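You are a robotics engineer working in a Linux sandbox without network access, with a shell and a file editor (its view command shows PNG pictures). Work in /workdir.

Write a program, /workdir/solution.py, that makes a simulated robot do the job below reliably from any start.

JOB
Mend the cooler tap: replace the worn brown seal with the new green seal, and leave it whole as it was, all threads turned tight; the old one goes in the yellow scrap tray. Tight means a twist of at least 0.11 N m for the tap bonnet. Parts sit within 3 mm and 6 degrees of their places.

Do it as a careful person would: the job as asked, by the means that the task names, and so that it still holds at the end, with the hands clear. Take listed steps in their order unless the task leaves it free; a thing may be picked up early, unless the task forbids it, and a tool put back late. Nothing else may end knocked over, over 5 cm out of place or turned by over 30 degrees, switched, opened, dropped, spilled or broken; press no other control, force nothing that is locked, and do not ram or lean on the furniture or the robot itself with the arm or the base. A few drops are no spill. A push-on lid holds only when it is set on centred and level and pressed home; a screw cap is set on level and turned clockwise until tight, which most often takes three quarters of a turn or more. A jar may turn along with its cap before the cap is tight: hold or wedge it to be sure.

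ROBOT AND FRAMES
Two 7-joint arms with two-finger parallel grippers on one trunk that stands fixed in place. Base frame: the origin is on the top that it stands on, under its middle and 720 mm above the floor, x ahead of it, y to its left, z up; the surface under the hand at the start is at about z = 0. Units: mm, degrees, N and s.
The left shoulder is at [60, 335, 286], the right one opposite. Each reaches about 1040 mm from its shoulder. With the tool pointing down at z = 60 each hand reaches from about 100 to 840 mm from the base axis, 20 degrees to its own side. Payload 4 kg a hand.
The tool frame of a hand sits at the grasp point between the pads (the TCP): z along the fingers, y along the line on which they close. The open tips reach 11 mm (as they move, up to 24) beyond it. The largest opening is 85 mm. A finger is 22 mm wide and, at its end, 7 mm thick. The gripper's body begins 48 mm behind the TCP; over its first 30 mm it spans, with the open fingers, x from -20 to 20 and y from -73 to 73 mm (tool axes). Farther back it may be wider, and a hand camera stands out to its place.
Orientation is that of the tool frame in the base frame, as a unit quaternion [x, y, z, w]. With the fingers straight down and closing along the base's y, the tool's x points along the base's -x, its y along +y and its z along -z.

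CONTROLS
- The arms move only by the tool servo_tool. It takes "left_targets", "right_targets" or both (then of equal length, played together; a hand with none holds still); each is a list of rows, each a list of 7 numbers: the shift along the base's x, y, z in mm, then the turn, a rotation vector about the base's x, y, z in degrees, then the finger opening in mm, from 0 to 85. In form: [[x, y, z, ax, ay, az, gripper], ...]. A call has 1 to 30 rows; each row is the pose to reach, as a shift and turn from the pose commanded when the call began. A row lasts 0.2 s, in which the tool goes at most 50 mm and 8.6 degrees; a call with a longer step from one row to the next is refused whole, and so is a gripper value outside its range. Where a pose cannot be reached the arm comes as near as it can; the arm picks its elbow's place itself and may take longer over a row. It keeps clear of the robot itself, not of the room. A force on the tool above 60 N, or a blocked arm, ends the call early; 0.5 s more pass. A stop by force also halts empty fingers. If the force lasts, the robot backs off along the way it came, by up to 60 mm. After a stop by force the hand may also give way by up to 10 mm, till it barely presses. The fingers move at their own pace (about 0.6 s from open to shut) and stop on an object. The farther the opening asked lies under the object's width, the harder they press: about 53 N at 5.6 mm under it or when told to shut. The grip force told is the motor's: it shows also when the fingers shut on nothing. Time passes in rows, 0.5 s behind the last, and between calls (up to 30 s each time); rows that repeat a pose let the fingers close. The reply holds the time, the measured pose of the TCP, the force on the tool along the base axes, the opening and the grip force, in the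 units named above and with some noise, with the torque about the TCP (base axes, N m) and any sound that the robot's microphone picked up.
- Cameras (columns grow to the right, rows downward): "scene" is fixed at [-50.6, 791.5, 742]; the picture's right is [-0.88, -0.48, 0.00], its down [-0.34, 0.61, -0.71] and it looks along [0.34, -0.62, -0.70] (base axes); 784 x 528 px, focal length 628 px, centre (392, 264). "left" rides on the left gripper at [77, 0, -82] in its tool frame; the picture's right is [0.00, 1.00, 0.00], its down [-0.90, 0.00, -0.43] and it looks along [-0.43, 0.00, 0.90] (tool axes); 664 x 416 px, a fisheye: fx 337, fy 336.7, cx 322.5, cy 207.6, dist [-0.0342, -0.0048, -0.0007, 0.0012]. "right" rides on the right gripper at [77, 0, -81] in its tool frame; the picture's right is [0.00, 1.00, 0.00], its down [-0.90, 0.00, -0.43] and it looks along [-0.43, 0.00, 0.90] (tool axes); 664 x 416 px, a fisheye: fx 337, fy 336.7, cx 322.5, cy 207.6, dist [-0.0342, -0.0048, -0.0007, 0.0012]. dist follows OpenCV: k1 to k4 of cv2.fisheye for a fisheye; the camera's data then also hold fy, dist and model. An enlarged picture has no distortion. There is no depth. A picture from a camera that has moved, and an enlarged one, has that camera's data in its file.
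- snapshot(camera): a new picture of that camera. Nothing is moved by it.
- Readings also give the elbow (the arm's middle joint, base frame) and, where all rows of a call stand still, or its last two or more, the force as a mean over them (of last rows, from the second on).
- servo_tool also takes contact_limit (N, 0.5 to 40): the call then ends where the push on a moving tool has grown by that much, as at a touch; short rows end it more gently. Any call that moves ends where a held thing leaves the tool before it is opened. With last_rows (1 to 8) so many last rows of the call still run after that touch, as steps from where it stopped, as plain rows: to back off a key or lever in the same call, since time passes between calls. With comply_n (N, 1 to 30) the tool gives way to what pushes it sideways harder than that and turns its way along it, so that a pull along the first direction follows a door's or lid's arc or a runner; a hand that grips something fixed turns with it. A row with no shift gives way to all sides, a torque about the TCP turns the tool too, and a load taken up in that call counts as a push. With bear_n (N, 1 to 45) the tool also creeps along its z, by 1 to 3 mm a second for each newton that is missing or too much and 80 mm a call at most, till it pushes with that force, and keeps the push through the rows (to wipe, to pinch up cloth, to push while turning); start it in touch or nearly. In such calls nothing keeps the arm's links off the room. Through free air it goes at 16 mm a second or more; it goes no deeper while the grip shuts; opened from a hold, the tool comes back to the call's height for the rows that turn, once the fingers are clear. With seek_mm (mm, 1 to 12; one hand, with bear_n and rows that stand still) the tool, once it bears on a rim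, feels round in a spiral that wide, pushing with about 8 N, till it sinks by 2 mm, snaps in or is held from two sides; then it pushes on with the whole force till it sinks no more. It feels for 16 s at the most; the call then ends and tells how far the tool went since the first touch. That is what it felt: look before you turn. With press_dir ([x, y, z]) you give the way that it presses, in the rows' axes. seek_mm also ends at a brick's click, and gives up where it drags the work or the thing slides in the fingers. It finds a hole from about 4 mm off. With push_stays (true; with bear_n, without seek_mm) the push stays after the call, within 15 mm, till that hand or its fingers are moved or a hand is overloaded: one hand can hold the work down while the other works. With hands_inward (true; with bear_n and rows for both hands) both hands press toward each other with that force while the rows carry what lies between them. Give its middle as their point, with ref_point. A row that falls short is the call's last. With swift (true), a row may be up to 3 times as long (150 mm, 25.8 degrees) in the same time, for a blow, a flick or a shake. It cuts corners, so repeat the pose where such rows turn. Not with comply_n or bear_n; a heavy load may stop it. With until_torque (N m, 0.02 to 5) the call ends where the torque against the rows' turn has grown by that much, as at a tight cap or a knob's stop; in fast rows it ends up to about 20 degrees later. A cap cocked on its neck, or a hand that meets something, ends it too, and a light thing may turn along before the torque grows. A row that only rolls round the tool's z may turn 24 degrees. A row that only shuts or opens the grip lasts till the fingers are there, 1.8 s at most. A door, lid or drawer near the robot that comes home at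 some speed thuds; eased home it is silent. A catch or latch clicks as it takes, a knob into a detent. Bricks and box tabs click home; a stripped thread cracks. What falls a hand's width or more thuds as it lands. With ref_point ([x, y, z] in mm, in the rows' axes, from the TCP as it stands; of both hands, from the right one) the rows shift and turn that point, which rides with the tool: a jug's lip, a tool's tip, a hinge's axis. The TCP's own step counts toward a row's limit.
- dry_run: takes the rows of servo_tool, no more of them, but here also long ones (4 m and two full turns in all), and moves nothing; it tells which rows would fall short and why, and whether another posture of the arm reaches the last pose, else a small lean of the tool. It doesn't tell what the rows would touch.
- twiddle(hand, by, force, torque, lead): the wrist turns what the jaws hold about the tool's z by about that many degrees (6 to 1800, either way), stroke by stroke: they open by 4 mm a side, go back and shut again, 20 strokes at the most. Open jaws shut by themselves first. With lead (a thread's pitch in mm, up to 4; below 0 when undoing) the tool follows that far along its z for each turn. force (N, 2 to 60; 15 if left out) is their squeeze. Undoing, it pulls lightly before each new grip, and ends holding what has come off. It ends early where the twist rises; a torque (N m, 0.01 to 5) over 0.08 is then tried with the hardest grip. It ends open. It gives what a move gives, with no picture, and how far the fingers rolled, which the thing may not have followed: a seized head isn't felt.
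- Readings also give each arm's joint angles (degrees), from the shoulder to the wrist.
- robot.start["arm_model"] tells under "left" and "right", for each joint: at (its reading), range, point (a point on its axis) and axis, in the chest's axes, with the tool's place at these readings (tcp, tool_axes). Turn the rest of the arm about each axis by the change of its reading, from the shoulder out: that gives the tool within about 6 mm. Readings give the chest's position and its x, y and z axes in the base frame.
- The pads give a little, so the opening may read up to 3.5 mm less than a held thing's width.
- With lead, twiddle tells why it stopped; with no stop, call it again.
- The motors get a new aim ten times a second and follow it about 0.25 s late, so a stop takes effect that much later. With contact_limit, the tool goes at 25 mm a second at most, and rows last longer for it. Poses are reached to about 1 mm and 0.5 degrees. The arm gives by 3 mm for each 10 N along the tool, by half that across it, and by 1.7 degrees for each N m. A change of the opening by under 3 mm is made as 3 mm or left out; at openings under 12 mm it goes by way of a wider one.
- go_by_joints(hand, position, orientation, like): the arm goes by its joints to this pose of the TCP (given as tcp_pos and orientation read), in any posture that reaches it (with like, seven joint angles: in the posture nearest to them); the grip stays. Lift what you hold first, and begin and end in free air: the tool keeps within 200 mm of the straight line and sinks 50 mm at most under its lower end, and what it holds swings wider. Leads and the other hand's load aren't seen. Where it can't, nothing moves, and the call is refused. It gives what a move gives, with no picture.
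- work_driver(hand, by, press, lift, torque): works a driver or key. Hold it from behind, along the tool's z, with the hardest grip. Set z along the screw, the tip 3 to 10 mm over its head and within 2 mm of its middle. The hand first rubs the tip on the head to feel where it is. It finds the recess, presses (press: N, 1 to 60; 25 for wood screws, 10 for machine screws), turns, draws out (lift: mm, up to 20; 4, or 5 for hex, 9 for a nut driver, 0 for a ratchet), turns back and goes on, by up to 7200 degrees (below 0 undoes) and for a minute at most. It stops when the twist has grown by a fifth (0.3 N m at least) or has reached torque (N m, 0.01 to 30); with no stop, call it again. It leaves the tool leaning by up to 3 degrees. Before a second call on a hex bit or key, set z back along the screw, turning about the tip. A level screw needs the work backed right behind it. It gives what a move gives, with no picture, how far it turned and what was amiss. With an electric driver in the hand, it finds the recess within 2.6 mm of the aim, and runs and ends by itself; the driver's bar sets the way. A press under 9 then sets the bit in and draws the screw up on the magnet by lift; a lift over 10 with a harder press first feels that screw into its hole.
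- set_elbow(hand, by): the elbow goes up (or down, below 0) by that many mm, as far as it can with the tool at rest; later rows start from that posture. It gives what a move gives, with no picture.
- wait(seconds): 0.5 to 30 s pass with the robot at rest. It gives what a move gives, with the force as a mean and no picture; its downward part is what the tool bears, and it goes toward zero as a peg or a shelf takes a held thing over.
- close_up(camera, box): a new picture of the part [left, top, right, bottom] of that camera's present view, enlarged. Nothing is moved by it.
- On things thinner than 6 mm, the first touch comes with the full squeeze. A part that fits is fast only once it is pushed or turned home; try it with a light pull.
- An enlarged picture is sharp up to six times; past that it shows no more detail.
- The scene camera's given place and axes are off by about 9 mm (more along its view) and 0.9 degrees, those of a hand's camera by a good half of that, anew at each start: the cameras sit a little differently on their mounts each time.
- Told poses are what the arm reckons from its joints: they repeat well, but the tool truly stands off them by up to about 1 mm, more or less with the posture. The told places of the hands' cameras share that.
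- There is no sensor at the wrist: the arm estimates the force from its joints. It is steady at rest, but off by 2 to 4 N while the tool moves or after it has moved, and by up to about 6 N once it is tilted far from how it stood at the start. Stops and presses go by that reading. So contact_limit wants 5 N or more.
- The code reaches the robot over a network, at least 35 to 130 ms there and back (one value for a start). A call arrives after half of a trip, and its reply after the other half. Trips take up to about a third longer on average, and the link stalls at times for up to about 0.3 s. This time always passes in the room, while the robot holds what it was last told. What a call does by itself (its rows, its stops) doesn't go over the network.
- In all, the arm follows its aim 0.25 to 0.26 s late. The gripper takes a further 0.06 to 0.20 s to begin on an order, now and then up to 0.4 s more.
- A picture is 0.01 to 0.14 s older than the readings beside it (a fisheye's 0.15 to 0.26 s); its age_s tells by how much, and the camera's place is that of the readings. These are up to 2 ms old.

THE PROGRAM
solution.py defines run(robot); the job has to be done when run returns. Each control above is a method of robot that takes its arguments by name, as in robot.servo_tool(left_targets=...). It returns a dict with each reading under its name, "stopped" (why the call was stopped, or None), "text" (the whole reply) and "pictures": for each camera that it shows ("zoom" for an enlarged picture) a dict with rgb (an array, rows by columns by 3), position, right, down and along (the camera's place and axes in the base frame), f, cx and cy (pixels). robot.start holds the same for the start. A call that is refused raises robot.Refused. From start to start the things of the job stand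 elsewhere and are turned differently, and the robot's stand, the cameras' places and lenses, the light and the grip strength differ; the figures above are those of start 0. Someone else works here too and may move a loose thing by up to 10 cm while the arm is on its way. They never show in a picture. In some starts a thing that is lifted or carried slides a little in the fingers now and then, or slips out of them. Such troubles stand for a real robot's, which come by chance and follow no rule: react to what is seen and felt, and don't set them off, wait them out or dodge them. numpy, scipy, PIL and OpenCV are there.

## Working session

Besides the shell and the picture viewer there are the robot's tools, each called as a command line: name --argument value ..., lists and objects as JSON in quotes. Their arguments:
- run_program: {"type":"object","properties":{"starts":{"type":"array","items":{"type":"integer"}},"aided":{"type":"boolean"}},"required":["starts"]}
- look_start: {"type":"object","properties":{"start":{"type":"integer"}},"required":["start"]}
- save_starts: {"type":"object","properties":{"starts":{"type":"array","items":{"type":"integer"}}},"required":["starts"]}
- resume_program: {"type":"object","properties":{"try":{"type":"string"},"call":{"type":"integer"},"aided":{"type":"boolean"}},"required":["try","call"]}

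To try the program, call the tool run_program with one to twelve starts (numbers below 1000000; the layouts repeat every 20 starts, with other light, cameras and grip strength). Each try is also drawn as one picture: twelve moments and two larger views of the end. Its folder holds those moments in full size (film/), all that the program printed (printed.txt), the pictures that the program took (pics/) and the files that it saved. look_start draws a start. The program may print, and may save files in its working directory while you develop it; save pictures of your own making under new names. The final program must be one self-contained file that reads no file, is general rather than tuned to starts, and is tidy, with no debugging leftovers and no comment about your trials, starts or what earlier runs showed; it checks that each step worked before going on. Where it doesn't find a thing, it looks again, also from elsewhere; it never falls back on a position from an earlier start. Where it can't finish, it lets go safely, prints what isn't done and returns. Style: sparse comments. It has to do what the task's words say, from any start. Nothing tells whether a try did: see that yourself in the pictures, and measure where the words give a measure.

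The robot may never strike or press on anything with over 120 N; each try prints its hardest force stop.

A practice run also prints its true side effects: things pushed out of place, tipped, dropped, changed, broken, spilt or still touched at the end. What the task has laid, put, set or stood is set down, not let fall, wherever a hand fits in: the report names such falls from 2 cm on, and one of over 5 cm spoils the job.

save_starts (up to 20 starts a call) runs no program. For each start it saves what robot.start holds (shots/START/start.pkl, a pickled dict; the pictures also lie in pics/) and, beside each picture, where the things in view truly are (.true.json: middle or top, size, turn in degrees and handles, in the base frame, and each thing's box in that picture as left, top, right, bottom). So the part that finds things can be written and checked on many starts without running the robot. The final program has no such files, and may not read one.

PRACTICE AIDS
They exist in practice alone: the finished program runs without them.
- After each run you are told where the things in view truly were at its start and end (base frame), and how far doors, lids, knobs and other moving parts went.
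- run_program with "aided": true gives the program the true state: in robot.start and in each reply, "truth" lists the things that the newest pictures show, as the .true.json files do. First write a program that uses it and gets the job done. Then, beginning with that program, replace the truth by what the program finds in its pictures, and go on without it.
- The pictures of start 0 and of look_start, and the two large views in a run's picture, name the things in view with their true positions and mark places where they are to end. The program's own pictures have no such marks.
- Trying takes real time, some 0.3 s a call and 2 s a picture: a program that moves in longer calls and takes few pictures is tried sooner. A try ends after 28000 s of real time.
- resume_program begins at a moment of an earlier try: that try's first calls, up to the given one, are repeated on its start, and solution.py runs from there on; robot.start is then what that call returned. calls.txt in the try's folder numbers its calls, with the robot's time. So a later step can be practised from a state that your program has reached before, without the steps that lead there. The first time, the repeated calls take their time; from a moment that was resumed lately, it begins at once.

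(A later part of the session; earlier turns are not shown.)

run_program --starts '[64,65,66,67,68,69,70,71,72,73,74,77]' --aided true

```text
start 64: the program ran to its end; ended at 1265 s after 685 calls; force stops 0; side effects: none; picture: runs/031_start64/film.png
truly, at the start (base frame, mm): new green seal middle [162.0, 453.0, 31.0], turned 162.0 degrees; tap bonnet middle [238.0, 300.0, 69.0], turned -90.0 degrees; blue tap paddle middle [217.0, 300.0, 97.0], turned -90.0 degrees; yellow scrap tray inside top [258.0, 80.0, 4.0], turned -90.0 degrees; cooler tap leaflet middle [436.0, 397.0, 133.0], turned -94.0 degrees; yellow scrap tray middle [258.0, 80.0, 13.0], turned -90.0 degrees; thing middle [429.0, -221.0, 43.0], turned 180.0 degrees
truly, at the end (base frame, mm): new green seal middle [235.0, 381.0, 10.0], turned -14.0 degrees; tap spring middle [340.0, -38.0, 12.0], turned -119.0 degrees; tap bonnet middle [139.0, 161.0, 17.0], turned 28.0 degrees; blue tap paddle middle [382.0, 12.0, 10.0], turned -121.0 degrees; worn brown seal middle [259.0, 80.0, 35.0], turned -103.0 degrees; yellow scrap tray inside top [258.0, 80.0, 4.0], turned -90.0 degrees; cooler tap leaflet middle [436.0, 397.0, 133.0], turned -94.0 degrees

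start 65: the program ran to its end; ended at 798 s after 504 calls; force stops 0; side effects: none; picture: runs/031_start65/film.png
truly, at the start (base frame, mm): new green seal middle [206.0, 414.0, 31.0], turned 152.0 degrees; tap bonnet middle [288.0, 300.0, 69.0], turned -90.0 degrees; blue tap paddle middle [267.0, 300.0, 97.0], turned -90.0 degrees; yellow scrap tray inside top [308.0, 80.0, 4.0], turned -90.0 degrees; cooler tap leaflet middle [526.0, 397.0, 133.0], turned -72.0 degrees; yellow scrap tray middle [308.0, 80.0, 13.0], turned -90.0 degrees; thing middle [479.0, -221.0, 43.0], turned 180.0 degrees
truly, at the end (base frame, mm): new green seal middle [288.0, 299.0, 71.0], turned 159.0 degrees; tap bonnet middle [288.0, 300.0, 69.0], turned 29.0 degrees; blue tap paddle middle [267.0, 300.0, 97.0], turned -91.0 degrees; worn brown seal middle [308.0, 79.0, 35.0], turned -113.0 degrees; yellow scrap tray inside top [308.0, 80.0, 4.0], turned -90.0 degrees; yellow scrap tray middle [308.0, 80.0, 13.0], turned -90.0 degrees

start 66: the program ran to its end; ended at 812 s after 518 calls; force stops 0; side effects: none; picture: runs/031_start66/film.png
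truly, at the start (base frame, mm): new green seal middle [406.0, 329.0, 31.0], turned 110.0 degrees; tap bonnet middle [288.0, 300.0, 69.0], turned -90.0 degrees; blue tap paddle middle [267.0, 300.0, 97.0], turned -90.0 degrees; yellow scrap tray inside top [308.0, 80.0, 4.0], turned -90.0 degrees; yellow scrap tray middle [308.0, 80.0, 13.0], turned -90.0 degrees; cooler tap leaflet middle [567.0, 337.0, 133.0], turned -93.0 degrees; thing middle [479.0, -221.0, 43.0], turned 180.0 degrees
truly, at the end (base frame, mm): new green seal middle [288.0, 300.0, 71.0], turned -76.0 degrees; tap bonnet middle [288.0, 300.0, 69.0], turned -45.0 degrees; blue tap paddle middle [267.0, 300.0, 97.0], turned -90.0 degrees; worn brown seal middle [308.0, 81.0, 35.0], turned -104.0 degrees; yellow scrap tray inside top [308.0, 80.0, 4.0], turned -90.0 degrees; yellow scrap tray middle [308.0, 80.0, 13.0], turned -90.0 degrees

start 67: the program ran to its end; ended at 868 s after 576 calls; force stops 0; side effects: none; picture: runs/031_start67/film.png
truly, at the start (base frame, mm): new green seal middle [391.0, -167.0, 31.0], turned -125.0 degrees; tap bonnet middle [238.0, -350.0, 69.0], turned -90.0 degrees; blue tap paddle middle [217.0, -350.0, 97.0], turned -90.0 degrees; yellow scrap tray inside top [258.0, -570.0, 4.0], turned -90.0 degrees; cooler tap leaflet middle [529.0, -280.0, 133.0], turned -91.0 degrees; yellow scrap tray middle [258.0, -570.0, 13.0], turned -90.0 degrees; thing middle [428.0, 171.0, 42.0], turned 180.0 degrees; thing middle [606.0, 172.0, 43.0], turned 180.0 degrees
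truly, at the end (base frame, mm): tap bonnet middle [238.0, -350.0, 69.0], turned 3.0 degrees; blue tap paddle middle [217.0, -350.0, 97.0], turned -90.0 degrees; worn brown seal middle [253.0, -567.0, 14.0], turned 60.0 degrees; yellow scrap tray inside top [258.0, -570.0, 4.0], turned -90.0 degrees; thing middle [428.0, 171.0, 42.0], turned 180.0 degrees

start 68: the program ran to its end; ended at 1129 s after 686 calls; force stops 0; side effects: none; picture: runs/031_start68/film.png
truly, at the start (base frame, mm): new green seal middle [99.0, 215.0, 31.0], turned 94.0 degrees; tap bonnet middle [288.0, 300.0, 69.0], turned -90.0 degrees; blue tap paddle middle [267.0, 300.0, 97.0], turned -90.0 degrees; yellow scrap tray inside top [308.0, 80.0, 4.0], turned -90.0 degrees; yellow scrap tray middle [308.0, 80.0, 13.0], turned -90.0 degrees; thing middle [479.0, -221.0, 43.0], turned 180.0 degrees; cooler tap leaflet middle [577.0, 367.0, 133.0], turned -106.0 degrees
truly, at the end (base frame, mm): new green seal middle [289.0, 300.0, 71.0], turned 113.0 degrees; tap bonnet middle [288.0, 300.0, 69.0], turned 1.0 degrees; blue tap paddle middle [111.0, 375.0, 10.0], turned -147.0 degrees; worn brown seal middle [307.0, 81.0, 35.0], turned -104.0 degrees; yellow scrap tray inside top [308.0, 80.0, 4.0], turned -90.0 degrees; yellow scrap tray middle [308.0, 80.0, 13.0], turned -90.0 degrees

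start 69: the program ran to its end; ended at 831 s after 522 calls; force stops 0; side effects: none; picture: runs/031_start69/film.png
truly, at the start (base frame, mm): new green seal middle [196.0, 195.0, 31.0], turned -30.0 degrees; tap bonnet middle [188.0, 0.0, 69.0], turned -90.0 degrees; blue tap paddle middle [167.0, 0.0, 97.0], turned -90.0 degrees; yellow scrap tray inside top [208.0, -220.0, 4.0], turned -90.0 degrees; cooler tap leaflet middle [526.0, -112.0, 133.0], turned -93.0 degrees; yellow scrap tray middle [208.0, -220.0, 13.0], turned -90.0 degrees
truly, at the end (base frame, mm): new green seal middle [188.0, 1.0, 71.0], turned 9.0 degrees; tap bonnet middle [188.0, 0.0, 69.0], turned -23.0 degrees; blue tap paddle middle [331.0, 306.0, 10.0], turned -95.0 degrees; worn brown seal middle [208.0, -220.0, 35.0], turned -88.0 degrees; yellow scrap tray inside top [208.0, -220.0, 4.0], turned -90.0 degrees; cooler tap leaflet middle [526.0, -112.0, 133.0], turned -93.0 degrees

start 70: the program ran to its end; ended at 926 s after 529 calls; force stops 0; side effects: none; picture: runs/031_start70/film.png
truly, at the start (base frame, mm): new green seal middle [225.0, 11.0, 31.0], turned 110.0 degrees; tap bonnet middle [288.0, -200.0, 69.0], turned -90.0 degrees; blue tap paddle middle [267.0, -200.0, 97.0], turned -90.0 degrees; yellow scrap tray inside top [183.0, -132.0, 4.0], turned 67.0 degrees; cooler tap leaflet middle [509.0, -128.0, 133.0], turned -72.0 degrees; thing middle [479.0, -721.0, 43.0], turned 180.0 degrees
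truly, at the end (base frame, mm): new green seal middle [288.0, -200.0, 71.0], turned 111.0 degrees; tap spring middle [288.0, -201.0, 70.0], turned 6.0 degrees; tap bonnet middle [79.0, -540.0, 17.0], turned 120.0 degrees; blue tap paddle middle [240.0, 113.0, 10.0], turned -74.0 degrees; worn brown seal middle [182.0, -133.0, 35.0], turned -106.0 degrees; yellow scrap tray inside top [183.0, -132.0, 4.0], turned 67.0 degrees; cooler tap leaflet middle [509.0, -128.0, 133.0], turned -72.0 degrees

start 71: the program ran to its end; ended at 732 s after 496 calls; force stops 0; side effects: none; picture: runs/031_start71/film.png
truly, at the start (base frame, mm): new green seal middle [165.0, -83.0, 31.0], turned 141.0 degrees; tap bonnet middle [350.0, -62.0, 69.0], turned 0.0 degrees; blue tap paddle middle [350.0, -83.0, 97.0], turned 0.0 degrees; yellow scrap tray inside top [570.0, -42.0, 4.0], turned 0.0 degrees; cooler tap leaflet middle [337.0, 202.0, 133.0], turned 2.0 degrees; yellow scrap tray middle [570.0, -42.0, 13.0], turned 0.0 degrees
truly, at the end (base frame, mm): new green seal middle [350.0, -62.0, 71.0], turned 66.0 degrees; tap bonnet middle [350.0, -62.0, 69.0], turned 89.0 degrees; blue tap paddle middle [349.0, -83.0, 97.0], turned -2.0 degrees; worn brown seal middle [570.0, -42.0, 35.0], turned -1.0 degrees; yellow scrap tray inside top [570.0, -42.0, 4.0], turned 0.0 degrees

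start 72: the program ran to its end; ended at 1141 s after 710 calls; force stops 0; side effects: none; picture: runs/031_start72/film.png
truly, at the start (base frame, mm): new green seal middle [358.0, -167.0, 31.0], turned -79.0 degrees; tap bonnet middle [350.0, -62.0, 69.0], turned 0.0 degrees; blue tap paddle middle [350.0, -83.0, 97.0], turned 0.0 degrees; yellow scrap tray inside top [570.0, -42.0, 4.0], turned 0.0 degrees; cooler tap leaflet middle [450.0, 174.0, 133.0], turned 11.0 degrees; yellow scrap tray middle [570.0, -42.0, 13.0], turned 0.0 degrees; thing middle [871.0, 129.0, 43.0], turned -90.0 degrees
truly, at the end (base frame, mm): new green seal middle [350.0, -62.0, 71.0], turned -65.0 degrees; tap bonnet middle [350.0, -62.0, 69.0], turned 89.0 degrees; blue tap paddle middle [351.0, -83.0, 97.0], turned 2.0 degrees; worn brown seal middle [572.0, -43.0, 35.0], turned -20.0 degrees; yellow scrap tray inside top [570.0, -42.0, 4.0], turned 0.0 degrees

start 73: the program ran to its end; ended at 1105 s after 696 calls; force stops 0; side effects: ct worn was dropped, not set down; picture: runs/031_start73/film.png
truly, at the start (base frame, mm): new green seal middle [234.0, -54.0, 31.0], turned 153.0 degrees; tap bonnet middle [350.0, -62.0, 69.0], turned 0.0 degrees; blue tap paddle middle [350.0, -83.0, 97.0], turned 0.0 degrees; yellow scrap tray inside top [570.0, -42.0, 4.0], turned 0.0 degrees; cooler tap leaflet middle [467.0, 236.0, 133.0], turned -18.0 degrees; yellow scrap tray middle [570.0, -42.0, 13.0], turned 0.0 degrees
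truly, at the end (base frame, mm): tap bonnet middle [350.0, -62.0, 69.0], turned -16.0 degrees; blue tap paddle middle [350.0, -83.0, 97.0], turned 0.0 degrees; worn brown seal middle [595.0, -41.0, 14.0], turned -65.0 degrees; yellow scrap tray inside top [582.0, -34.0, 4.0], turned -3.0 degrees

start 74: the program ran to its end; ended at 1272 s after 813 calls; force stops 0; side effects: none; picture: runs/031_start74/film.png
truly, at the start (base frame, mm): new green seal middle [119.0, 276.0, 31.0], turned -124.0 degrees; tap bonnet middle [238.0, 300.0, 69.0], turned -90.0 degrees; blue tap paddle middle [217.0, 300.0, 97.0], turned -90.0 degrees; yellow scrap tray inside top [258.0, 80.0, 4.0], turned -90.0 degrees; yellow scrap tray middle [258.0, 80.0, 13.0], turned -90.0 degrees; cooler tap leaflet middle [498.0, 284.0, 133.0], turned -108.0 degrees; thing middle [429.0, -221.0, 43.0], turned 180.0 degrees; thing middle [605.0, -219.0, 44.0], turned 180.0 degrees
truly, at the end (base frame, mm): new green seal middle [239.0, 300.0, 71.0], turned 15.0 degrees; tap bonnet middle [238.0, 300.0, 69.0], turned 29.0 degrees; blue tap paddle middle [105.0, 526.0, 10.0], turned -45.0 degrees; worn brown seal middle [259.0, 81.0, 35.0], turned -105.0 degrees; yellow scrap tray inside top [259.0, 79.0, 4.0], turned -90.0 degrees; yellow scrap tray middle [259.0, 79.0, 13.0], turned -90.0 degrees

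start 77: the program ran to its end; ended at 751 s after 446 calls; force stops 0; side effects: none; picture: runs/031_start77/film.png
truly, at the start (base frame, mm): new green seal middle [203.0, 181.0, 31.0], turned 121.0 degrees; tap bonnet middle [188.0, 0.0, 69.0], turned -90.0 degrees; blue tap paddle middle [167.0, 0.0, 97.0], turned -90.0 degrees; yellow scrap tray inside top [208.0, -220.0, 4.0], turned -90.0 degrees; cooler tap leaflet middle [470.0, -119.0, 133.0], turned -110.0 degrees; yellow scrap tray middle [208.0, -220.0, 13.0], turned -90.0 degrees; thing middle [379.0, -521.0, 43.0], turned 180.0 degrees
truly, at the end (base frame, mm): new green seal middle [188.0, 0.0, 71.0], turned 125.0 degrees; tap bonnet middle [188.0, 0.0, 69.0], turned -14.0 degrees; blue tap paddle middle [167.0, 0.0, 97.0], turned -90.0 degrees; worn brown seal middle [210.0, -220.0, 35.0], turned 152.0 degrees; yellow scrap tray inside top [208.0, -220.0, 4.0], turned -90.0 degrees; cooler tap leaflet middle [470.0, -119.0, 133.0], turned -110.0 degrees
```

```bash
cd /workdir; for s in 64 68 69 70 74; do echo "== $s"; grep -E "SLID|MOVED|PROVOKED|trying again|Stopped|Traceback|Error|REFUSED|NOT BARE|OOR|could not|blocked" runs/031_start$s/printed.txt | cut -c1-200 | uniq -c | head -24; done
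```

```text
== 64
      2 a part slipped out of the fingers; trying again
      1 [  384 #236] MOVED new green seal [215.0, 376.0, 15.0] [231.0, 380.0, 10.0] tilt 105 yaw -11.0
     12 the fingers missed the new seal; trying again
      1 Stopped: the fingers missed the new seal. Not done: put the new seal in, put the spring in, screw the bonnet tight, press the paddle on.
== 68
      1 [  288 #178] servo_tool {} right [195.1, 195.4, 150.1] F [-2.0, 0.6, -1.0] Tz -0.11 w 28.8 [ 83  42  28  80 -36  70 -60] PROVOKED: the held thing left the tool thud 
      1 a part slipped out of the fingers; trying again
      1 [  392 #256] servo_tool {} right [290.5, 299.5, 142.3] F [-1.5, 0.8, 0.7] Tz -0.13 w 36.9 [72 58  7 41 -6 80  8] PROVOKED: the held thing left the tool  
      1 a part slipped out of the fingers; trying again
      1 [  663 #410] servo_tool {} right [290.0, 300.1, 135.9] F [-0.6, 1.7, 0.8] Tz -0.11 w 42.8 [ 70  60   1  40  -1  80 -69] PROVOKED: the held thing left the tool  
      1 a part slipped out of the fingers; trying again
      1 [  666 #411] MOVED blue tap paddle [135.0, 365.0, 20.0] [111.0, 375.0, 10.0] tilt 0 yaw -147.0
     13 the paddle lies where no hand can take it; trying again
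      1 Stopped: the paddle lies where no hand can take it. Not done: press the paddle on.
== 69
      1 [  294 #183] servo_tool {} left [342.3, 36.9, 71.1] F [0.8, 0.7, 0.1] Tz 0.03 w 28.8 [50 41  3 98  1 56 12] PROVOKED: the held thing left the tool  
      1 a part slipped out of the fingers; trying again
      1 [  571 #352] servo_tool {} left [187.7, 1.4, 150.0] F [-0.5, 0.6, 0.3] Tz 0.02 w 42.9 [ 77  19  11 117  -5  45 -63] PROVOKED: the held thing left the tool thud 
      1 a part slipped out of the fingers; trying again
     13 the paddle does not meet the table where it should; trying again
      1 Stopped: the paddle does not meet the table where it should. Not done: press the paddle on.
== 70
      1 [  180 #103] servo_tool {} left [296.5, -97.4, 149.8] F [0.6, -0.4, 1.3] Tz 0.02 w 61.2 [ 66  33   8  92  -5  55 -55] PROVOKED: the held thing left the tool thud 
      1 a part slipped out of the fingers; trying again
      1 [  183 #104] MOVED tap bonnet [402.0, -191.0, 21.0] [429.0, -252.0, 19.0] tilt 90 yaw 109.0
      1 [  401 #197] servo_tool {} left [286.4, -199.2, 150.6] F [0.0, 1.7, 0.1] Tz 0.0 w 37.3 [ 64  44  -6  70   5  66 -10] PROVOKED: the held thing left the tool  
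      1 a part slipped out of the fingers; trying again
      1 [  518 #290] MOVED tap spring [299.0, -39.0, 12.0] [309.0, 20.0, 12.0] tilt 0 yaw -65.0
      1 the spring is not as it was; trying again
      1 [  577 #338] servo_tool {} left [287.8, -200.2, 150.0] F [-0.1, 1.2, -0.5] Tz 0.03 w 38.0 [64 44 -6 71  4 66 -9] PROVOKED: the held thing left the tool  
      1 a part slipped out of the fingers; trying again
      1 Stopped: the bonnet is not to be found. Not done: screw the bonnet tight, press the paddle on.
== 74
      1 [   81 #55] servo_tool {} right [140.5, 160.0, 150.6] F [-0.6, 1.8, -0.2] Tz 0.01 w 42.8 [ 86  34   9  90  -6  56 -60] PROVOKED: the held thing left the tool  
      1 a part slipped out of the fingers; trying again
      1 [  209 #125] servo_tool {} right [135.0, 95.8, 152.3] F [-1.7, 2.1, -0.1] Tz 0.08 w 62.5 [ 89  27  13 103  -8  50  26] PROVOKED: the held thing left the tool thud 
      1 a part slipped out of the fingers; trying again
      1 [  212 #126] MOVED tap bonnet [123.0, 246.0, 20.0] [170.0, 276.0, 19.0] tilt 90 yaw 28.0
      1 [  336 #194] servo_tool {} right [187.5, 204.0, 150.1] F [0.2, 1.2, 0.5] Tz -0.06 w 37.3 [78 40  3 78 -2 62  0] PROVOKED: the held thing left the tool thud 
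      1 a part slipped out of the fingers; trying again
      1 [  715 #472] NOT BARE [140.  40.   0.]
      1 the place for the bonnet is not free; trying again
      1 the paddle is not as it was; trying again
      1 Stopped: the paddle is not to be found. Not done: press the paddle on.
```

```bash
cd /workdir; echo == 64; grep -v judge runs/031_start64/printed.txt | sed -n '/#22[0-9]\]/,$p' | cut -c1-210 | head -30; grep -E "close_on|nudge/grip" runs/031_start64/trace.txt | sed -n '/^#2[6-9]/,$p' | cut -c1-150 | head -8; echo == 69;  grep -v judge runs/031_start69/printed.txt | sed -n '/#352\]/,$p' | cut -c1-210 | head -24
```

```text
== 64
[  352 #223] fit track SEAL 1 12 p [141.1 468.5  10.5] yaw 133.3 tilt 90 score 0.54 err [ 1.2 -0.3  0.5] -137.0 90 cpu 0.9 log 16
[  352 #223] fit track SEAL 1 73 p [141.1 468.4  10.5] yaw 133.2 tilt 90 score 0.54 err [ 1.2 -0.4  0.5] -137.0 90 cpu 1.2 log 17
[  359 #227] fit track SEAL 1 12 p [140.4 469.   10.5] yaw 133.3 tilt 90 score 0.54 err [0.5 0.2 0.5] -137.0 90 cpu 0.8 log 18
[  359 #227] fit track SEAL 1 73 p [140.3 468.9  10.5] yaw 133.2 tilt 90 score 0.53 err [0.5 0.1 0.5] -137.0 90 cpu 1.0 log 19
[  372 #233] pick -> True left [112.6 497.8 149.9] 61 -30  | new green seal [104.0, 507.0, 133.0] tilt 90 yaw -136.0
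[  382 #235] servo_tool {} left [164.8, 321.4, 156.3] F [0.8, 0.2, 1.8] Tz 0.18 w 0.0 [-28  13 -11 138  -7  59 -13] stopped in row 19 (left hand): the held thing left the tool thud 
a part slipped out of the fingers; trying again
[  384 #236] MOVED new green seal [215.0, 376.0, 15.0] [231.0, 380.0, 10.0] tilt 105 yaw -11.0
[  409 #258] fit inspect SEAL 3 73 p [226.6 350.3  14.7] yaw -98.7 tilt 101 score 0.39 err [ 0.2 -0.1 -1.1] -11.0 105 cpu 3.0 log 22
[  409 #258] fit inspect SEAL 3 240 p [227.1 350.3  18.2] yaw -95.9 tilt 104 score 0.51 err [ 0.3 -0.5  0.7] -11.0 105 cpu 19.4 log 23
[  409 #258] search -> None left [226.8 359.3 203.1] 140 0  | new green seal [231.0, 380.0, 10.0] tilt 105 yaw -11.0
[  438 #263] fit track SEAL 1 12 p [227.  346.9  14.7] yaw -98.4 tilt 101 score 0.57 err [ 0.4 -3.5 -1.1] -11.0 105 cpu 0.8 log 24
[  438 #263] fit track SEAL 1 73 p [227.  346.9  14.7] yaw -98.4 tilt 101 score 0.57 err [ 0.4 -3.5 -1.1] -11.0 105 cpu 1.1 log 25
[  446 #267] fit track SEAL 1 13 p [225.5 340.   14.7] yaw -98.6 tilt 101 score 0.57 err [ -1.1 -10.4  -1.1] -11.0 105 cpu 0.8 log 26
[  446 #267] fit track SEAL 1 73 p [229.6 364.3  18.7] yaw 78.6 tilt 101 score 0.45 err [ -7.3 -45.1   2.9] -11.0 105 cpu 0.8 log 27
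the fingers missed the new seal; trying again
[  478 #295] fit inspect SEAL 3 73 p [226.8 349.4  14.7] yaw -98.0 tilt 101 score 0.39 err [-1.  -0.9 -1.1] -10.0 105 cpu 3.6 log 30
[  478 #295] fit inspect SEAL 3 240 p [227.3 349.9  18.2] yaw -123.0 tilt 104 score 0.5 err [-0.6 -0.7  0.9] -10.0 105 cpu 21.5 log 31
[  478 #295] search -> None left [241.5 309.5 131.2] -69 -25  | new green seal [232.0, 380.0, 10.0] tilt 105 yaw -10.0
[  510 #300] fit track SEAL 1 12 p [227.9 346.5  14.7] yaw -97.6 tilt 101 score 0.58 err [-0.1 -3.9 -1.1] -10.0 105 cpu 0.8 log 32
[  510 #300] fit track SEAL 1 73 p [227.9 346.5  14.7] yaw -97.6 tilt 101 score 0.58 err [-0.1 -3.9 -1.1] -10.0 105 cpu 1.2 log 33
[  518 #304] fit track SEAL 1 13 p [226.8 340.1  14.7] yaw -97.8 tilt 101 score 0.58 err [ -1.2 -10.3  -1.1] -10.0 105 cpu 1.0 log 34
[  518 #304] fit track SEAL 1 73 p [230.4 363.6  18.7] yaw 79.4 tilt 101 score 0.45 err [ -7.1 -45.8   2.9] -10.0 105 cpu 1.0 log 35
the fingers missed the new seal; trying again
[  549 #332] fit inspect SEAL 3 73 p [227.9 349.9  14.7] yaw -97.8 tilt 101 score 0.38 err [-0.  -0.4 -1.1] -10.0 105 cpu 3.4 log 38
[  549 #332] fit inspect SEAL 3 240 p [228.3 350.4  18.4] yaw -118.4 tilt 103 score 0.48 err [ 0.4 -0.2  1.3] -10.0 105 cpu 23.2 log 39
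[  549 #332] search -> None left [242.2 309.5 131.1] -68 -25  | new green seal [232.0, 380.0, 10.0] tilt 105 yaw -10.0
[  584 #338] fit track SEAL 1 12 p [228.4 346.6  14.7] yaw -97.6 tilt 101 score 0.58 err [ 0.4 -3.8 -1.1] -10.0 105 cpu 0.8 log 40
[  584 #338] fit track SEAL 1 73 p [228.4 346.6  14.7] yaw -97.6 tilt 101 score 0.58 err [ 0.4 -3.8 -1.1] -10.0 105 cpu 1.0 log 41
[  592 #342] fit track SEAL 1 13 p [227.3 341.4  14.7] yaw -97.8 tilt 101 score 0.6 err [-0.7 -8.9 -1.1] -10.0 105 cpu 0.9 log 42
#271 t455 go/close_on servo_tool left [232.8, 387.2, 24.9] F[0.5, 1.6, 9.1] T[0.45, 0.25, -0.22] w28.8 j[-51  49   2 128 -29  48   0] | pad[382.0, 12.
#272 t456 nudge/grip servo_tool left [233.0, 387.1, 25.4] F[1.0, 1.1, 10.2] T[0.24, 0.19, -0.28] w16.8 j[-51  49   2 127 -28  48   0] | pad[382.0, 12.
#273 t457 nudge/grip servo_tool left [233.0, 387.0, 25.3] F[1.1, -0.9, 2.8] T[0.35, 0.17, -0.25] w28.8 j[-51  49   2 127 -28  48   0] | pad[382.0, 12.
#274 t458 nudge/grip servo_tool left [233.0, 387.0, 25.3] F[1.1, -0.9, 2.8] T[0.35, 0.18, -0.25] w42.8 j[-51  49   2 127 -28  48   0] | pad[382.0, 12.
#308 t527 go/close_on servo_tool left [233.5, 388.2, 24.8] F[2.8, 0.6, 4.0] T[0.2, 0.28, -0.05] w28.8 j[-42  50  15 128 -37  53  10] | pad[382.0, 12.0
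#309 t528 nudge/grip servo_tool left [233.2, 388.4, 25.3] F[-0.4, 0.9, 4.5] T[0.2, 0.16, -0.06] w16.8 j[-42  50  15 128 -37  54  10] | pad[382.0, 12.0
#310 t529 nudge/grip servo_tool left [233.6, 387.9, 24.8] F[-0.4, 0.6, 5.0] T[0.27, 0.07, 0.08] w28.8 j[-42  50  15 128 -37  54  10] | pad[382.0, 12.0
#311 t530 nudge/grip servo_tool left [233.6, 387.8, 24.7] F[-0.3, -0.5, 2.8] T[0.26, 0.05, 0.09] w42.3 j[-42  50  15 128 -37  53  10] | pad[382.0, 12.
== 69
[  571 #352] servo_tool {} left [187.7, 1.4, 150.0] F [-0.5, 0.6, 0.3] Tz 0.02 w 42.9 [ 77  19  11 117  -5  45 -63] PROVOKED: the held thing left the tool thud 
a part slipped out of the fingers; trying again
[  580 #360] fit on_axis PADDLE 1 360 p [188.2   8.1  73.9] yaw 1.2 tilt 0 score 0.13 err [138.9   1.6  73.4] 155.0 0 cpu 1.4 log 35
[  611 #383] fit inspect PADDLE 3 144 p [ 59.8 -10.1   0. ] yaw 64.5 tilt 0 score 0.56 err [-1.3  1.6 -0.4] 155.0 0 cpu 5.9 log 42
[  611 #383] search -> None left [113.6  31.7 125.6] 110 -25  | blue tap paddle [70.0, 7.0, 10.0] tilt 0 yaw 155.0
[  611 #383] pick -> False left [113.6  31.7 125.6] 110 -25  | 
[  611 #383] pick -> False left [113.6  31.7 125.6] 110 -25  | 
[  629 #387] go_by_joints {} left [498.0, 118.6, 657.2] F [-2.6, 1.4, -0.9] Tz -0.13 w 42.9 [27  4  1 50  0 85  0]   
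[  632 #388] go_by_joints {} left [466.6, 133.7, 1082.2] F [-5.8, 2.5, -2.2] Tz -0.39 w 42.9 [26  2  0 25  0 45  0]   
[  634 #389] go_by_joints {} right [511.3, -149.1, 656.6] F [2.6, 1.2, 3.2] Tz -0.25 w 85.2 [14  4 -9 50  1 85 -1]   
[  636 #390] go_by_joints {} right [450.1, -173.7, 430.7] F [1.4, 0.0, -0.6] Tz -0.06 w 85.2 [22 15  0 66  0 99  0]   
[  663 #415] calibrate [280. 160.   0.] 6 [3.09, 0.79, 8.33, 0.34, 0.06, 0.61] [110.  107.3 103.7]
[  669 #420] fit track PADDLE 1 8 p [ 59.9 -12.    0. ] yaw 64.3 tilt 0 score 0.66 err [-1.1 -0.3 -0.4] 155.0 0 cpu 0.9 log 43
[  669 #420] fit track PADDLE 1 144 p [ 59.9 -12.    0. ] yaw 64.4 tilt 0 score 0.66 err [-1.1 -0.3 -0.4] 155.0 0 cpu 2.1 log 44
[  678 #424] fit track PADDLE 1 8 p [ 59.7 -11.7   0. ] yaw 64.4 tilt 0 score 0.68 err [-1.3 -0.  -0.4] 155.0 0 cpu 1.0 log 45
[  678 #424] fit track PADDLE 1 144 p [ 59.7 -11.7   0. ] yaw 64.4 tilt 0 score 0.68 err [-1.3 -0.  -0.4] 155.0 0 cpu 1.5 log 46
[  687 #427] pick -> True right [ 84.7  35.  150.2] -40 -15 TIGHT | blue tap paddle [71.0, 20.0, 113.0] tilt 50 yaw 136.0
[  697 #433] servo_tool {'contact_limit': 7} right [347.4, 161.2, 43.5] F [1.1, 1.2, 0.1] Tz 0.07 w 30.0 [ 60  58  12  63 -20  72 -29] stopped in row 3 (right hand): TOUCH  
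the paddle does not meet the table where it should; trying again
[  706 #440] servo_tool {'contact_limit': 7} right [370.9, 207.3, 42.6] F [-0.6, 0.9, -1.5] Tz 0.05 w 30.0 [ 59  64  13  52 -23  76 -44] stopped in row 4 (right hand): TOUCH  
the paddle does not meet the table where it should; trying again
[  716 #447] servo_tool {'contact_limit': 7} right [408.2, 240.7, 42.2] F [0.2, 1.3, 0.0] Tz -0.02 w 30.0 [ 57  66  14  47 -29  73 -71] stopped in row 4 (right hand): TOUCH  
the paddle does not meet the table where it should; trying again
[  726 #454] servo_tool {'contact_limit': 7} right [288.4, 121.6, 41.9] F [2.2, 0.1, -1.2] Tz -0.03 w 30.0 [ 61  46  11  94 -31  47 -61] stopped in row 4 (right hand): TOUCH  
```

```bash
cd /workdir; echo == 74; sed -n '/not as it was/,$p' <(tail -n +60 runs/031_start74/printed.txt) | cut -c1-210 | head -30; grep -B6 "paddle is not as it was" runs/031_start74/printed.txt | cut -c1-200; grep -E "paddle" runs/031_start74/printed.txt | head -8 | cut -c1-200; echo == 70; sed -n '/#338\]/,$p' runs/031_start70/printed.txt | cut -c1-190 | head -40
```

```text
== 74
the paddle is not as it was; trying again
[  992 #627] fit judge PADDLE 1 144 p [193.2 148.2  21. ] yaw 100.0 tilt 170 score 0.59 err [ 0.9 -0.3 -0. ] 12.0 169 cpu 1.5 log 205
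[  992 #627] fit judge PADDLE 1 144 p [193.2 148.2  21. ] yaw 100.0 tilt 170 score 0.59 err [ 1.  -0.3 -0. ] 12.0 169 cpu 1.3 log 206
[  992 #627] fit judge PADDLE 1 144 p [192.3 177.7   0. ] yaw 90.0 tilt 0 score 0.19 err [ 3.3 31.4  1.6] 12.0 169 cpu 1.1 log 207
[  992 #628] fit judge PADDLE 1 144 p [193.4 148.1  21. ] yaw 100.0 tilt 170 score 0.61 err [ 1.2 -0.4 -0. ] 12.0 169 cpu 1.5 log 208
[  992 #629] fit judge PADDLE 1 144 p [193.5 148.2  21. ] yaw 100.0 tilt 170 score 0.61 err [ 1.2 -0.3 -0. ] 12.0 169 cpu 1.6 log 209
[ 1004 #634] fit find_tray TRAY 1 45 p [258.8  79.6   0. ] yaw 89.5 tilt 0 score 0.65 err [-0.2  0.6 -0.5] -90.0 0 cpu 1.7 log 211
[ 1017 #649] fit inspect PADDLE 3 144 p [194.2 147.9  21. ] yaw 101.9 tilt 170 score 0.67 err [ 1.3 -0.7 -0. ] 12.0 169 cpu 5.8 log 212
[ 1017 #649] search -> None right [190.6 167.1 140.3] 90 0  | blue tap paddle [189.0, 167.0, 8.0] tilt 169 yaw 12.0
[ 1017 #649] pick -> False right [190.6 167.1 140.3] 90 0  | 
[ 1031 #654] fit track PADDLE 1 8 p [193.8 147.9  21. ] yaw 101.7 tilt 170 score 0.67 err [ 1.  -0.7 -0. ] 12.0 169 cpu 0.9 log 213
[ 1031 #654] fit track PADDLE 1 144 p [193.7 147.8  21. ] yaw 101.6 tilt 170 score 0.67 err [ 0.9 -0.8 -0. ] 12.0 169 cpu 2.2 log 214
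[ 1040 #658] fit track PADDLE 1 8 p [193.6 147.7  21. ] yaw 101.1 tilt 170 score 0.71 err [ 1.  -0.9 -0. ] 12.0 169 cpu 0.9 log 215
[ 1040 #658] fit track PADDLE 1 144 p [193.7 147.7  21. ] yaw 101.4 tilt 170 score 0.71 err [ 1.  -0.9 -0. ] 12.0 169 cpu 1.7 log 216
[ 1049 #661] pick -> True right [190.2 166.4 149.9] -64 0  | blue tap paddle [190.0, 166.0, 136.0] tilt 169 yaw 12.0
[ 1059 #667] servo_tool {'contact_limit': 7} right [139.8, 173.5, 22.3] F [0.7, 1.7, 0.6] Tz -0.03 w 64.1 [ 90  48  15  94 -17  41 -67] stopped in row 10 (right hand): TOUCH  
[ 1062 #669] set_down -> True right [139.3 173.4 150.2] -81 0  | blue tap paddle [139.0, 173.0, 8.0] tilt 169 yaw 0.0
[ 1065 #673] fit judge PADDLE 1 144 p [139.6 154.7  21. ] yaw 90.0 tilt 170 score 0.61 err [ 0.6  0.4 -0. ] 0.0 169 cpu 1.3 log 217
[ 1065 #673] fit judge PADDLE 1 144 p [139.6 154.7  21. ] yaw 90.0 tilt 170 score 0.61 err [ 0.6  0.4 -0. ] 0.0 169 cpu 1.0 log 218
[ 1065 #674] fit judge PADDLE 1 144 p [139.6 154.6  21. ] yaw 90.0 tilt 170 score 0.69 err [ 0.6  0.3 -0. ] 0.0 169 cpu 1.8 log 219
[ 1065 #675] fit judge PADDLE 1 144 p [139.6 154.6  21. ] yaw 90.0 tilt 170 score 0.69 err [ 0.6  0.3 -0. ] 0.0 169 cpu 1.7 log 220
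[ 1084 #690] fit inspect PADDLE 3 144 p [140.  154.3  21. ] yaw 90.1 tilt 170 score 0.65 err [ 1.  0. -0.] 0.0 169 cpu 5.4 log 221
[ 1084 #690] search -> None right [139.4 173.4 141.3] 99 0  | blue tap paddle [139.0, 173.0, 8.0] tilt 169 yaw 0.0
[ 1095 #696] fit track PADDLE 1 8 p [139.6 154.9  21. ] yaw 89.5 tilt 170 score 0.67 err [ 0.7  0.7 -0. ] 0.0 169 cpu 0.8 log 222
[ 1095 #696] fit track PADDLE 1 144 p [139.7 154.9  21. ] yaw 89.6 tilt 170 score 0.67 err [ 0.8  0.7 -0. ] 0.0 169 cpu 2.1 log 223
[ 1104 #700] fit track PADDLE 1 8 p [139.3 154.4  21. ] yaw 89.6 tilt 170 score 0.71 err [ 0.4  0.2 -0. ] 0.0 169 cpu 0.8 log 224
[ 1104 #700] fit track PADDLE 1 144 p [139.3 154.4  21. ] yaw 89.6 tilt 170 score 0.71 err [ 0.4  0.2 -0. ] 0.0 169 cpu 1.4 log 225
[ 1118 #706] pick -> True right [179.9 172.9 150. ] 103 46  | blue tap paddle [171.0, 172.0, 136.0] tilt 168 yaw 1.0
[ 1134 #714] servo_tool {'contact_limit': 7} right [368.2, -35.8, 23.2] F [-2.8, 2.1, 1.7] Tz 0.04 w 64.1 [ 34  62  16  80 -38  83 -16] stopped in row 10 (right hand): TOUCH  
[ 1137 #716] set_down -> True right [397.5 -44.3 150.3] -55 -44  | blue tap paddle [354.0, -32.0, 15.0] tilt 90 yaw 116.0
[  979 #617] fit on_axis BONNET 1 6 p [239.1 299.8  52.7] yaw -179.2 tilt 0 score 0.44 err [ 1.1 -0.2  0.7] 29.0 0 cpu 0.2 log 202
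the bonnet withstands 0.65 N m
done: screw the bonnet tight
[  979 #617] pick -> False right [239.  299.1 149.7] 1 0  | 
[  986 #622] fit track PADDLE 1 8 p [193.8 148.3  21. ] yaw 122.4 tilt 170 score 0.32 err [-5.3 -2.8 -0. ] 12.0 169 cpu 0.8 log 203
[  986 #622] fit track PADDLE 1 144 p [194.2 148.4  21. ] yaw 101.8 tilt 170 score 0.65 err [ 1.4 -0.2 -0. ] 12.0 169 cpu 2.1 log 204
the paddle is not as it was; trying again
[  114 #83] search -> None right [186.4 164.7 140.1] -120 0  | blue tap paddle [187.0, 166.0, 8.0] tilt 169 yaw 56.0
done: pull the paddle
the paddle is not as it was; trying again
[ 1017 #649] search -> None right [190.6 167.1 140.3] 90 0  | blue tap paddle [189.0, 167.0, 8.0] tilt 169 yaw 12.0
[ 1049 #661] pick -> True right [190.2 166.4 149.9] -64 0  | blue tap paddle [190.0, 166.0, 136.0] tilt 169 yaw 12.0
[ 1062 #669] set_down -> True right [139.3 173.4 150.2] -81 0  | blue tap paddle [139.0, 173.0, 8.0] tilt 169 yaw 0.0
[ 1084 #690] search -> None right [139.4 173.4 141.3] 99 0  | blue tap paddle [139.0, 173.0, 8.0] tilt 169 yaw 0.0
[ 1118 #706] pick -> True right [179.9 172.9 150. ] 103 46  | blue tap paddle [171.0, 172.0, 136.0] tilt 168 yaw 1.0
== 70
[  577 #338] servo_tool {} left [287.8, -200.2, 150.0] F [-0.1, 1.2, -0.5] Tz 0.03 w 38.0 [64 44 -6 71  4 66 -9] PROVOKED: the held thing left the tool  
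a part slipped out of the fingers; trying again
[  582 #343] fit on_axis SPRING 1 6 p [ 287.5 -200.2   58.6] yaw 179.4 tilt 0 score 0.55 err [-0.5 -0.2  0.6] 15.0 0 cpu 0.1 log 149
[  582 #343] search -> None left [ 287.8 -200.2  150.1] 7 0  | tap spring [288.0, -200.0, 70.0] tilt 0 yaw 15.0
[  598 #353] servo_tool {'contact_limit': 7} left [300.2, -19.7, 34.6] F [-1.3, 1.9, 1.8] Tz 0.02 w 14.4 [ 54  39  -2 110   3  31 -13] stopped in row 10 (left hand): TOUCH  
[  602 #355] set_down -> True left [300.4 -19.2 150. ] 11 0  | tap spring [300.0, -19.0, 12.0] tilt 0 yaw 29.0
[  604 #360] fit track SPRING 1 4 p [300.2 -19.8   0. ] yaw -171.6 tilt 0 score 0.5 err [ 0.2 -0.8 -0. ] 29.0 0 cpu 0.7 log 150
[  604 #360] fit track SPRING 1 19 p [300.2 -19.8   0. ] yaw -2.8 tilt 0 score 0.5 err [ 0.2 -0.8  0. ] 29.0 0 cpu 0.7 log 151
[  611 #364] fit track SPRING 1 4 p [300.  -19.6   0. ] yaw -159.2 tilt 0 score 0.55 err [ 0.  -0.6 -0. ] 29.0 0 cpu 0.6 log 152
[  611 #364] fit track SPRING 1 19 p [300.  -19.6   0. ] yaw -3.6 tilt 0 score 0.55 err [ 0.  -0.6  0. ] 29.0 0 cpu 0.7 log 153
[  622 #370] pick -> True left [299.6 -19.6 150.6] 25 0  | tap spring [300.0, -20.0, 129.0] tilt 0 yaw 30.0
[  638 #380] servo_tool {'contact_limit': 7} left [287.8, -200.9, 91.1] F [-0.7, -1.2, 1.0] Tz -0.01 w 14.0 [ 62  48  -8  74   7  58 -12] stopped in row 24 (left hand): TOUCH  
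[  638 #380] insert -> [ 287.4 -200.4   91.7] left [ 287.8 -200.9   91.1] 7 0  | tap spring [288.0, -201.0, 70.0] tilt 0 yaw 6.0
[  644 #387] fit on_axis SPRING 1 6 p [ 287.  -200.5   55.5] yaw 179.4 tilt 0 score 0.61 err [-1.   0.5 -2.5] 6.0 0 cpu 0.2 log 154
done: put the spring in
[  651 #392] fit track BONNET 1 8 p [ 444.  -245.8   19.5] yaw -160.4 tilt 90 score 0.56 err [-1.   0.5  0.5] 109.0 90 cpu 0.6 log 155
[  651 #392] fit track BONNET 1 38 p [ 444.  -245.8   19.5] yaw -160.4 tilt 90 score 0.56 err [-1.   0.5  0.5] 109.0 90 cpu 0.7 log 156
[  658 #396] fit track BONNET 1 8 p [ 444.  -245.7   19.5] yaw -160.4 tilt 90 score 0.55 err [-1.   0.6  0.5] 109.0 90 cpu 0.7 log 157
[  658 #396] fit track BONNET 1 38 p [ 444.  -245.7   19.5] yaw -160.4 tilt 90 score 0.55 err [-1.   0.6  0.5] 109.0 90 cpu 0.6 log 158
[  667 #400] pick -> True left [ 401.5 -260.7  150.6] -101 -28  | tap bonnet [409.0, -258.0, 137.0] tilt 90 yaw 110.0
[  682 #407] servo_tool {'contact_limit': 7} left [89.5, -531.2, 25.0] F [-1.4, 1.1, 2.5] Tz 0.37 w 37.6 [ 68  88 -17  28 -55  52 101] stopped in row 12 (left hand): TOUCH  
[  686 #409] set_down -> True left [ 116.5 -502.7  150.2] -49 62  | tap bonnet [79.0, -540.0, 17.0] tilt 0 yaw 120.0
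[  688 #413] fit judge BONNET 1 38 p [  97.6 -546.9   19.5] yaw -40.0 tilt 90 score 0.21 err [ 31.7 -17.8   2.5] 120.0 0 cpu 0.5 log 160
[  688 #413] fit judge BONNET 1 38 p [  78. -541.    0.] yaw 0.0 tilt 0 score 0.53 err [-1. -1.  0.] 120.0 0 cpu 0.5 log 170
[  688 #413] fit judge BONNET 1 38 p [  77.9 -541.     0. ] yaw 0.0 tilt 0 score 0.53 err [-1.1 -1.   0. ] 120.0 0 cpu 0.5 log 171
[  688 #413] fit judge BONNET 1 38 p [  36.1 -558.3   19.5] yaw 20.0 tilt 90 score 0.2 err [-26.9 -12.5   2.5] 120.0 0 cpu 0.5 log 180
[  688 #414] fit judge BONNET 1 38 p [  78.4 -539.9    0. ] yaw 0.0 tilt 0 score 0.58 err [-0.6  0.1  0. ] 120.0 0 cpu 0.8 log 183
[  688 #415] fit judge BONNET 1 38 p [  78.4 -539.9    0. ] yaw 0.0 tilt 0 score 0.57 err [-0.6  0.1  0. ] 120.0 0 cpu 0.7 log 184
[  688 #416] fit judge BONNET 1 38 p [  98.4 -544.2   19.5] yaw -40.0 tilt 90 score 0.19 err [ 32.4 -15.1   2.5] 120.0 0 cpu 0.8 log 185
[  688 #417] fit judge BONNET 1 38 p [  65.8 -552.6   34. ] yaw 0.0 tilt 180 score 0.16 err [-13.2 -12.6   0. ] 120.0 0 cpu 0.6 log 186
[  688 #418] fit judge BONNET 1 38 p [  72.3 -521.2   19.5] yaw 130.0 tilt 90 score 0.15 err [-17.6  31.8   2.5] 120.0 0 cpu 0.8 log 187
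[  688 #419] fit judge BONNET 1 38 p [  96.9 -546.1   19.5] yaw -40.0 tilt 90 score 0.19 err [ 30.9 -17.    2.5] 120.0 0 cpu 0.7 log 188
[  710 #428] fit judge BONNET 1 38 p [  77.4 -540.4    0. ] yaw 0.0 tilt 0 score 0.58 err [-1.6 -0.4  0. ] 120.0 0 cpu 0.5 log 191
[  710 #428] fit judge BONNET 1 38 p [  90.5 -555.4   19.5] yaw -70.0 tilt 90 score 0.16 err [ 17.3 -31.4   2.5] 120.0 0 cpu 0.5 log 200
[  710 #428] fit judge BONNET 1 38 p [  33.1 -548.6   19.5] yaw 10.0 tilt 90 score 0.22 err [-29.2  -5.6   2.5] 120.0 0 cpu 0.5 log 202
[  710 #428] fit judge BONNET 1 38 p [  90.7 -555.4   19.5] yaw -70.0 tilt 90 score 0.16 err [ 17.5 -31.4   2.5] 120.0 0 cpu 0.5 log 209
[  710 #429] fit judge BONNET 1 38 p [  77.9 -540.     0. ] yaw 0.0 tilt 0 score 0.54 err [-1.1  0.   0. ] 120.0 0 cpu 0.8 log 213
[  710 #430] fit judge BONNET 1 38 p [  75.9 -555.3   19.5] yaw 100.0 tilt 90 score 0.18 err [-6.   1.5  2.5] 120.0 0 cpu 0.7 log 214
[  733 #443] fit judge BONNET 1 38 p [ 238.4 -220.4   23.5] yaw 0.0 tilt 90 score 0.26 err [176.4 319.6   6.5] 120.0 0 cpu 0.4 log 220
[  733 #443] fit judge BONNET 1 38 p [ 129.8 -558.2   19.5] yaw 150.0 tilt 90 score 0.23 err [36.1 -9.7  2.5] 120.0 0 cpu 0.5 log 221
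```

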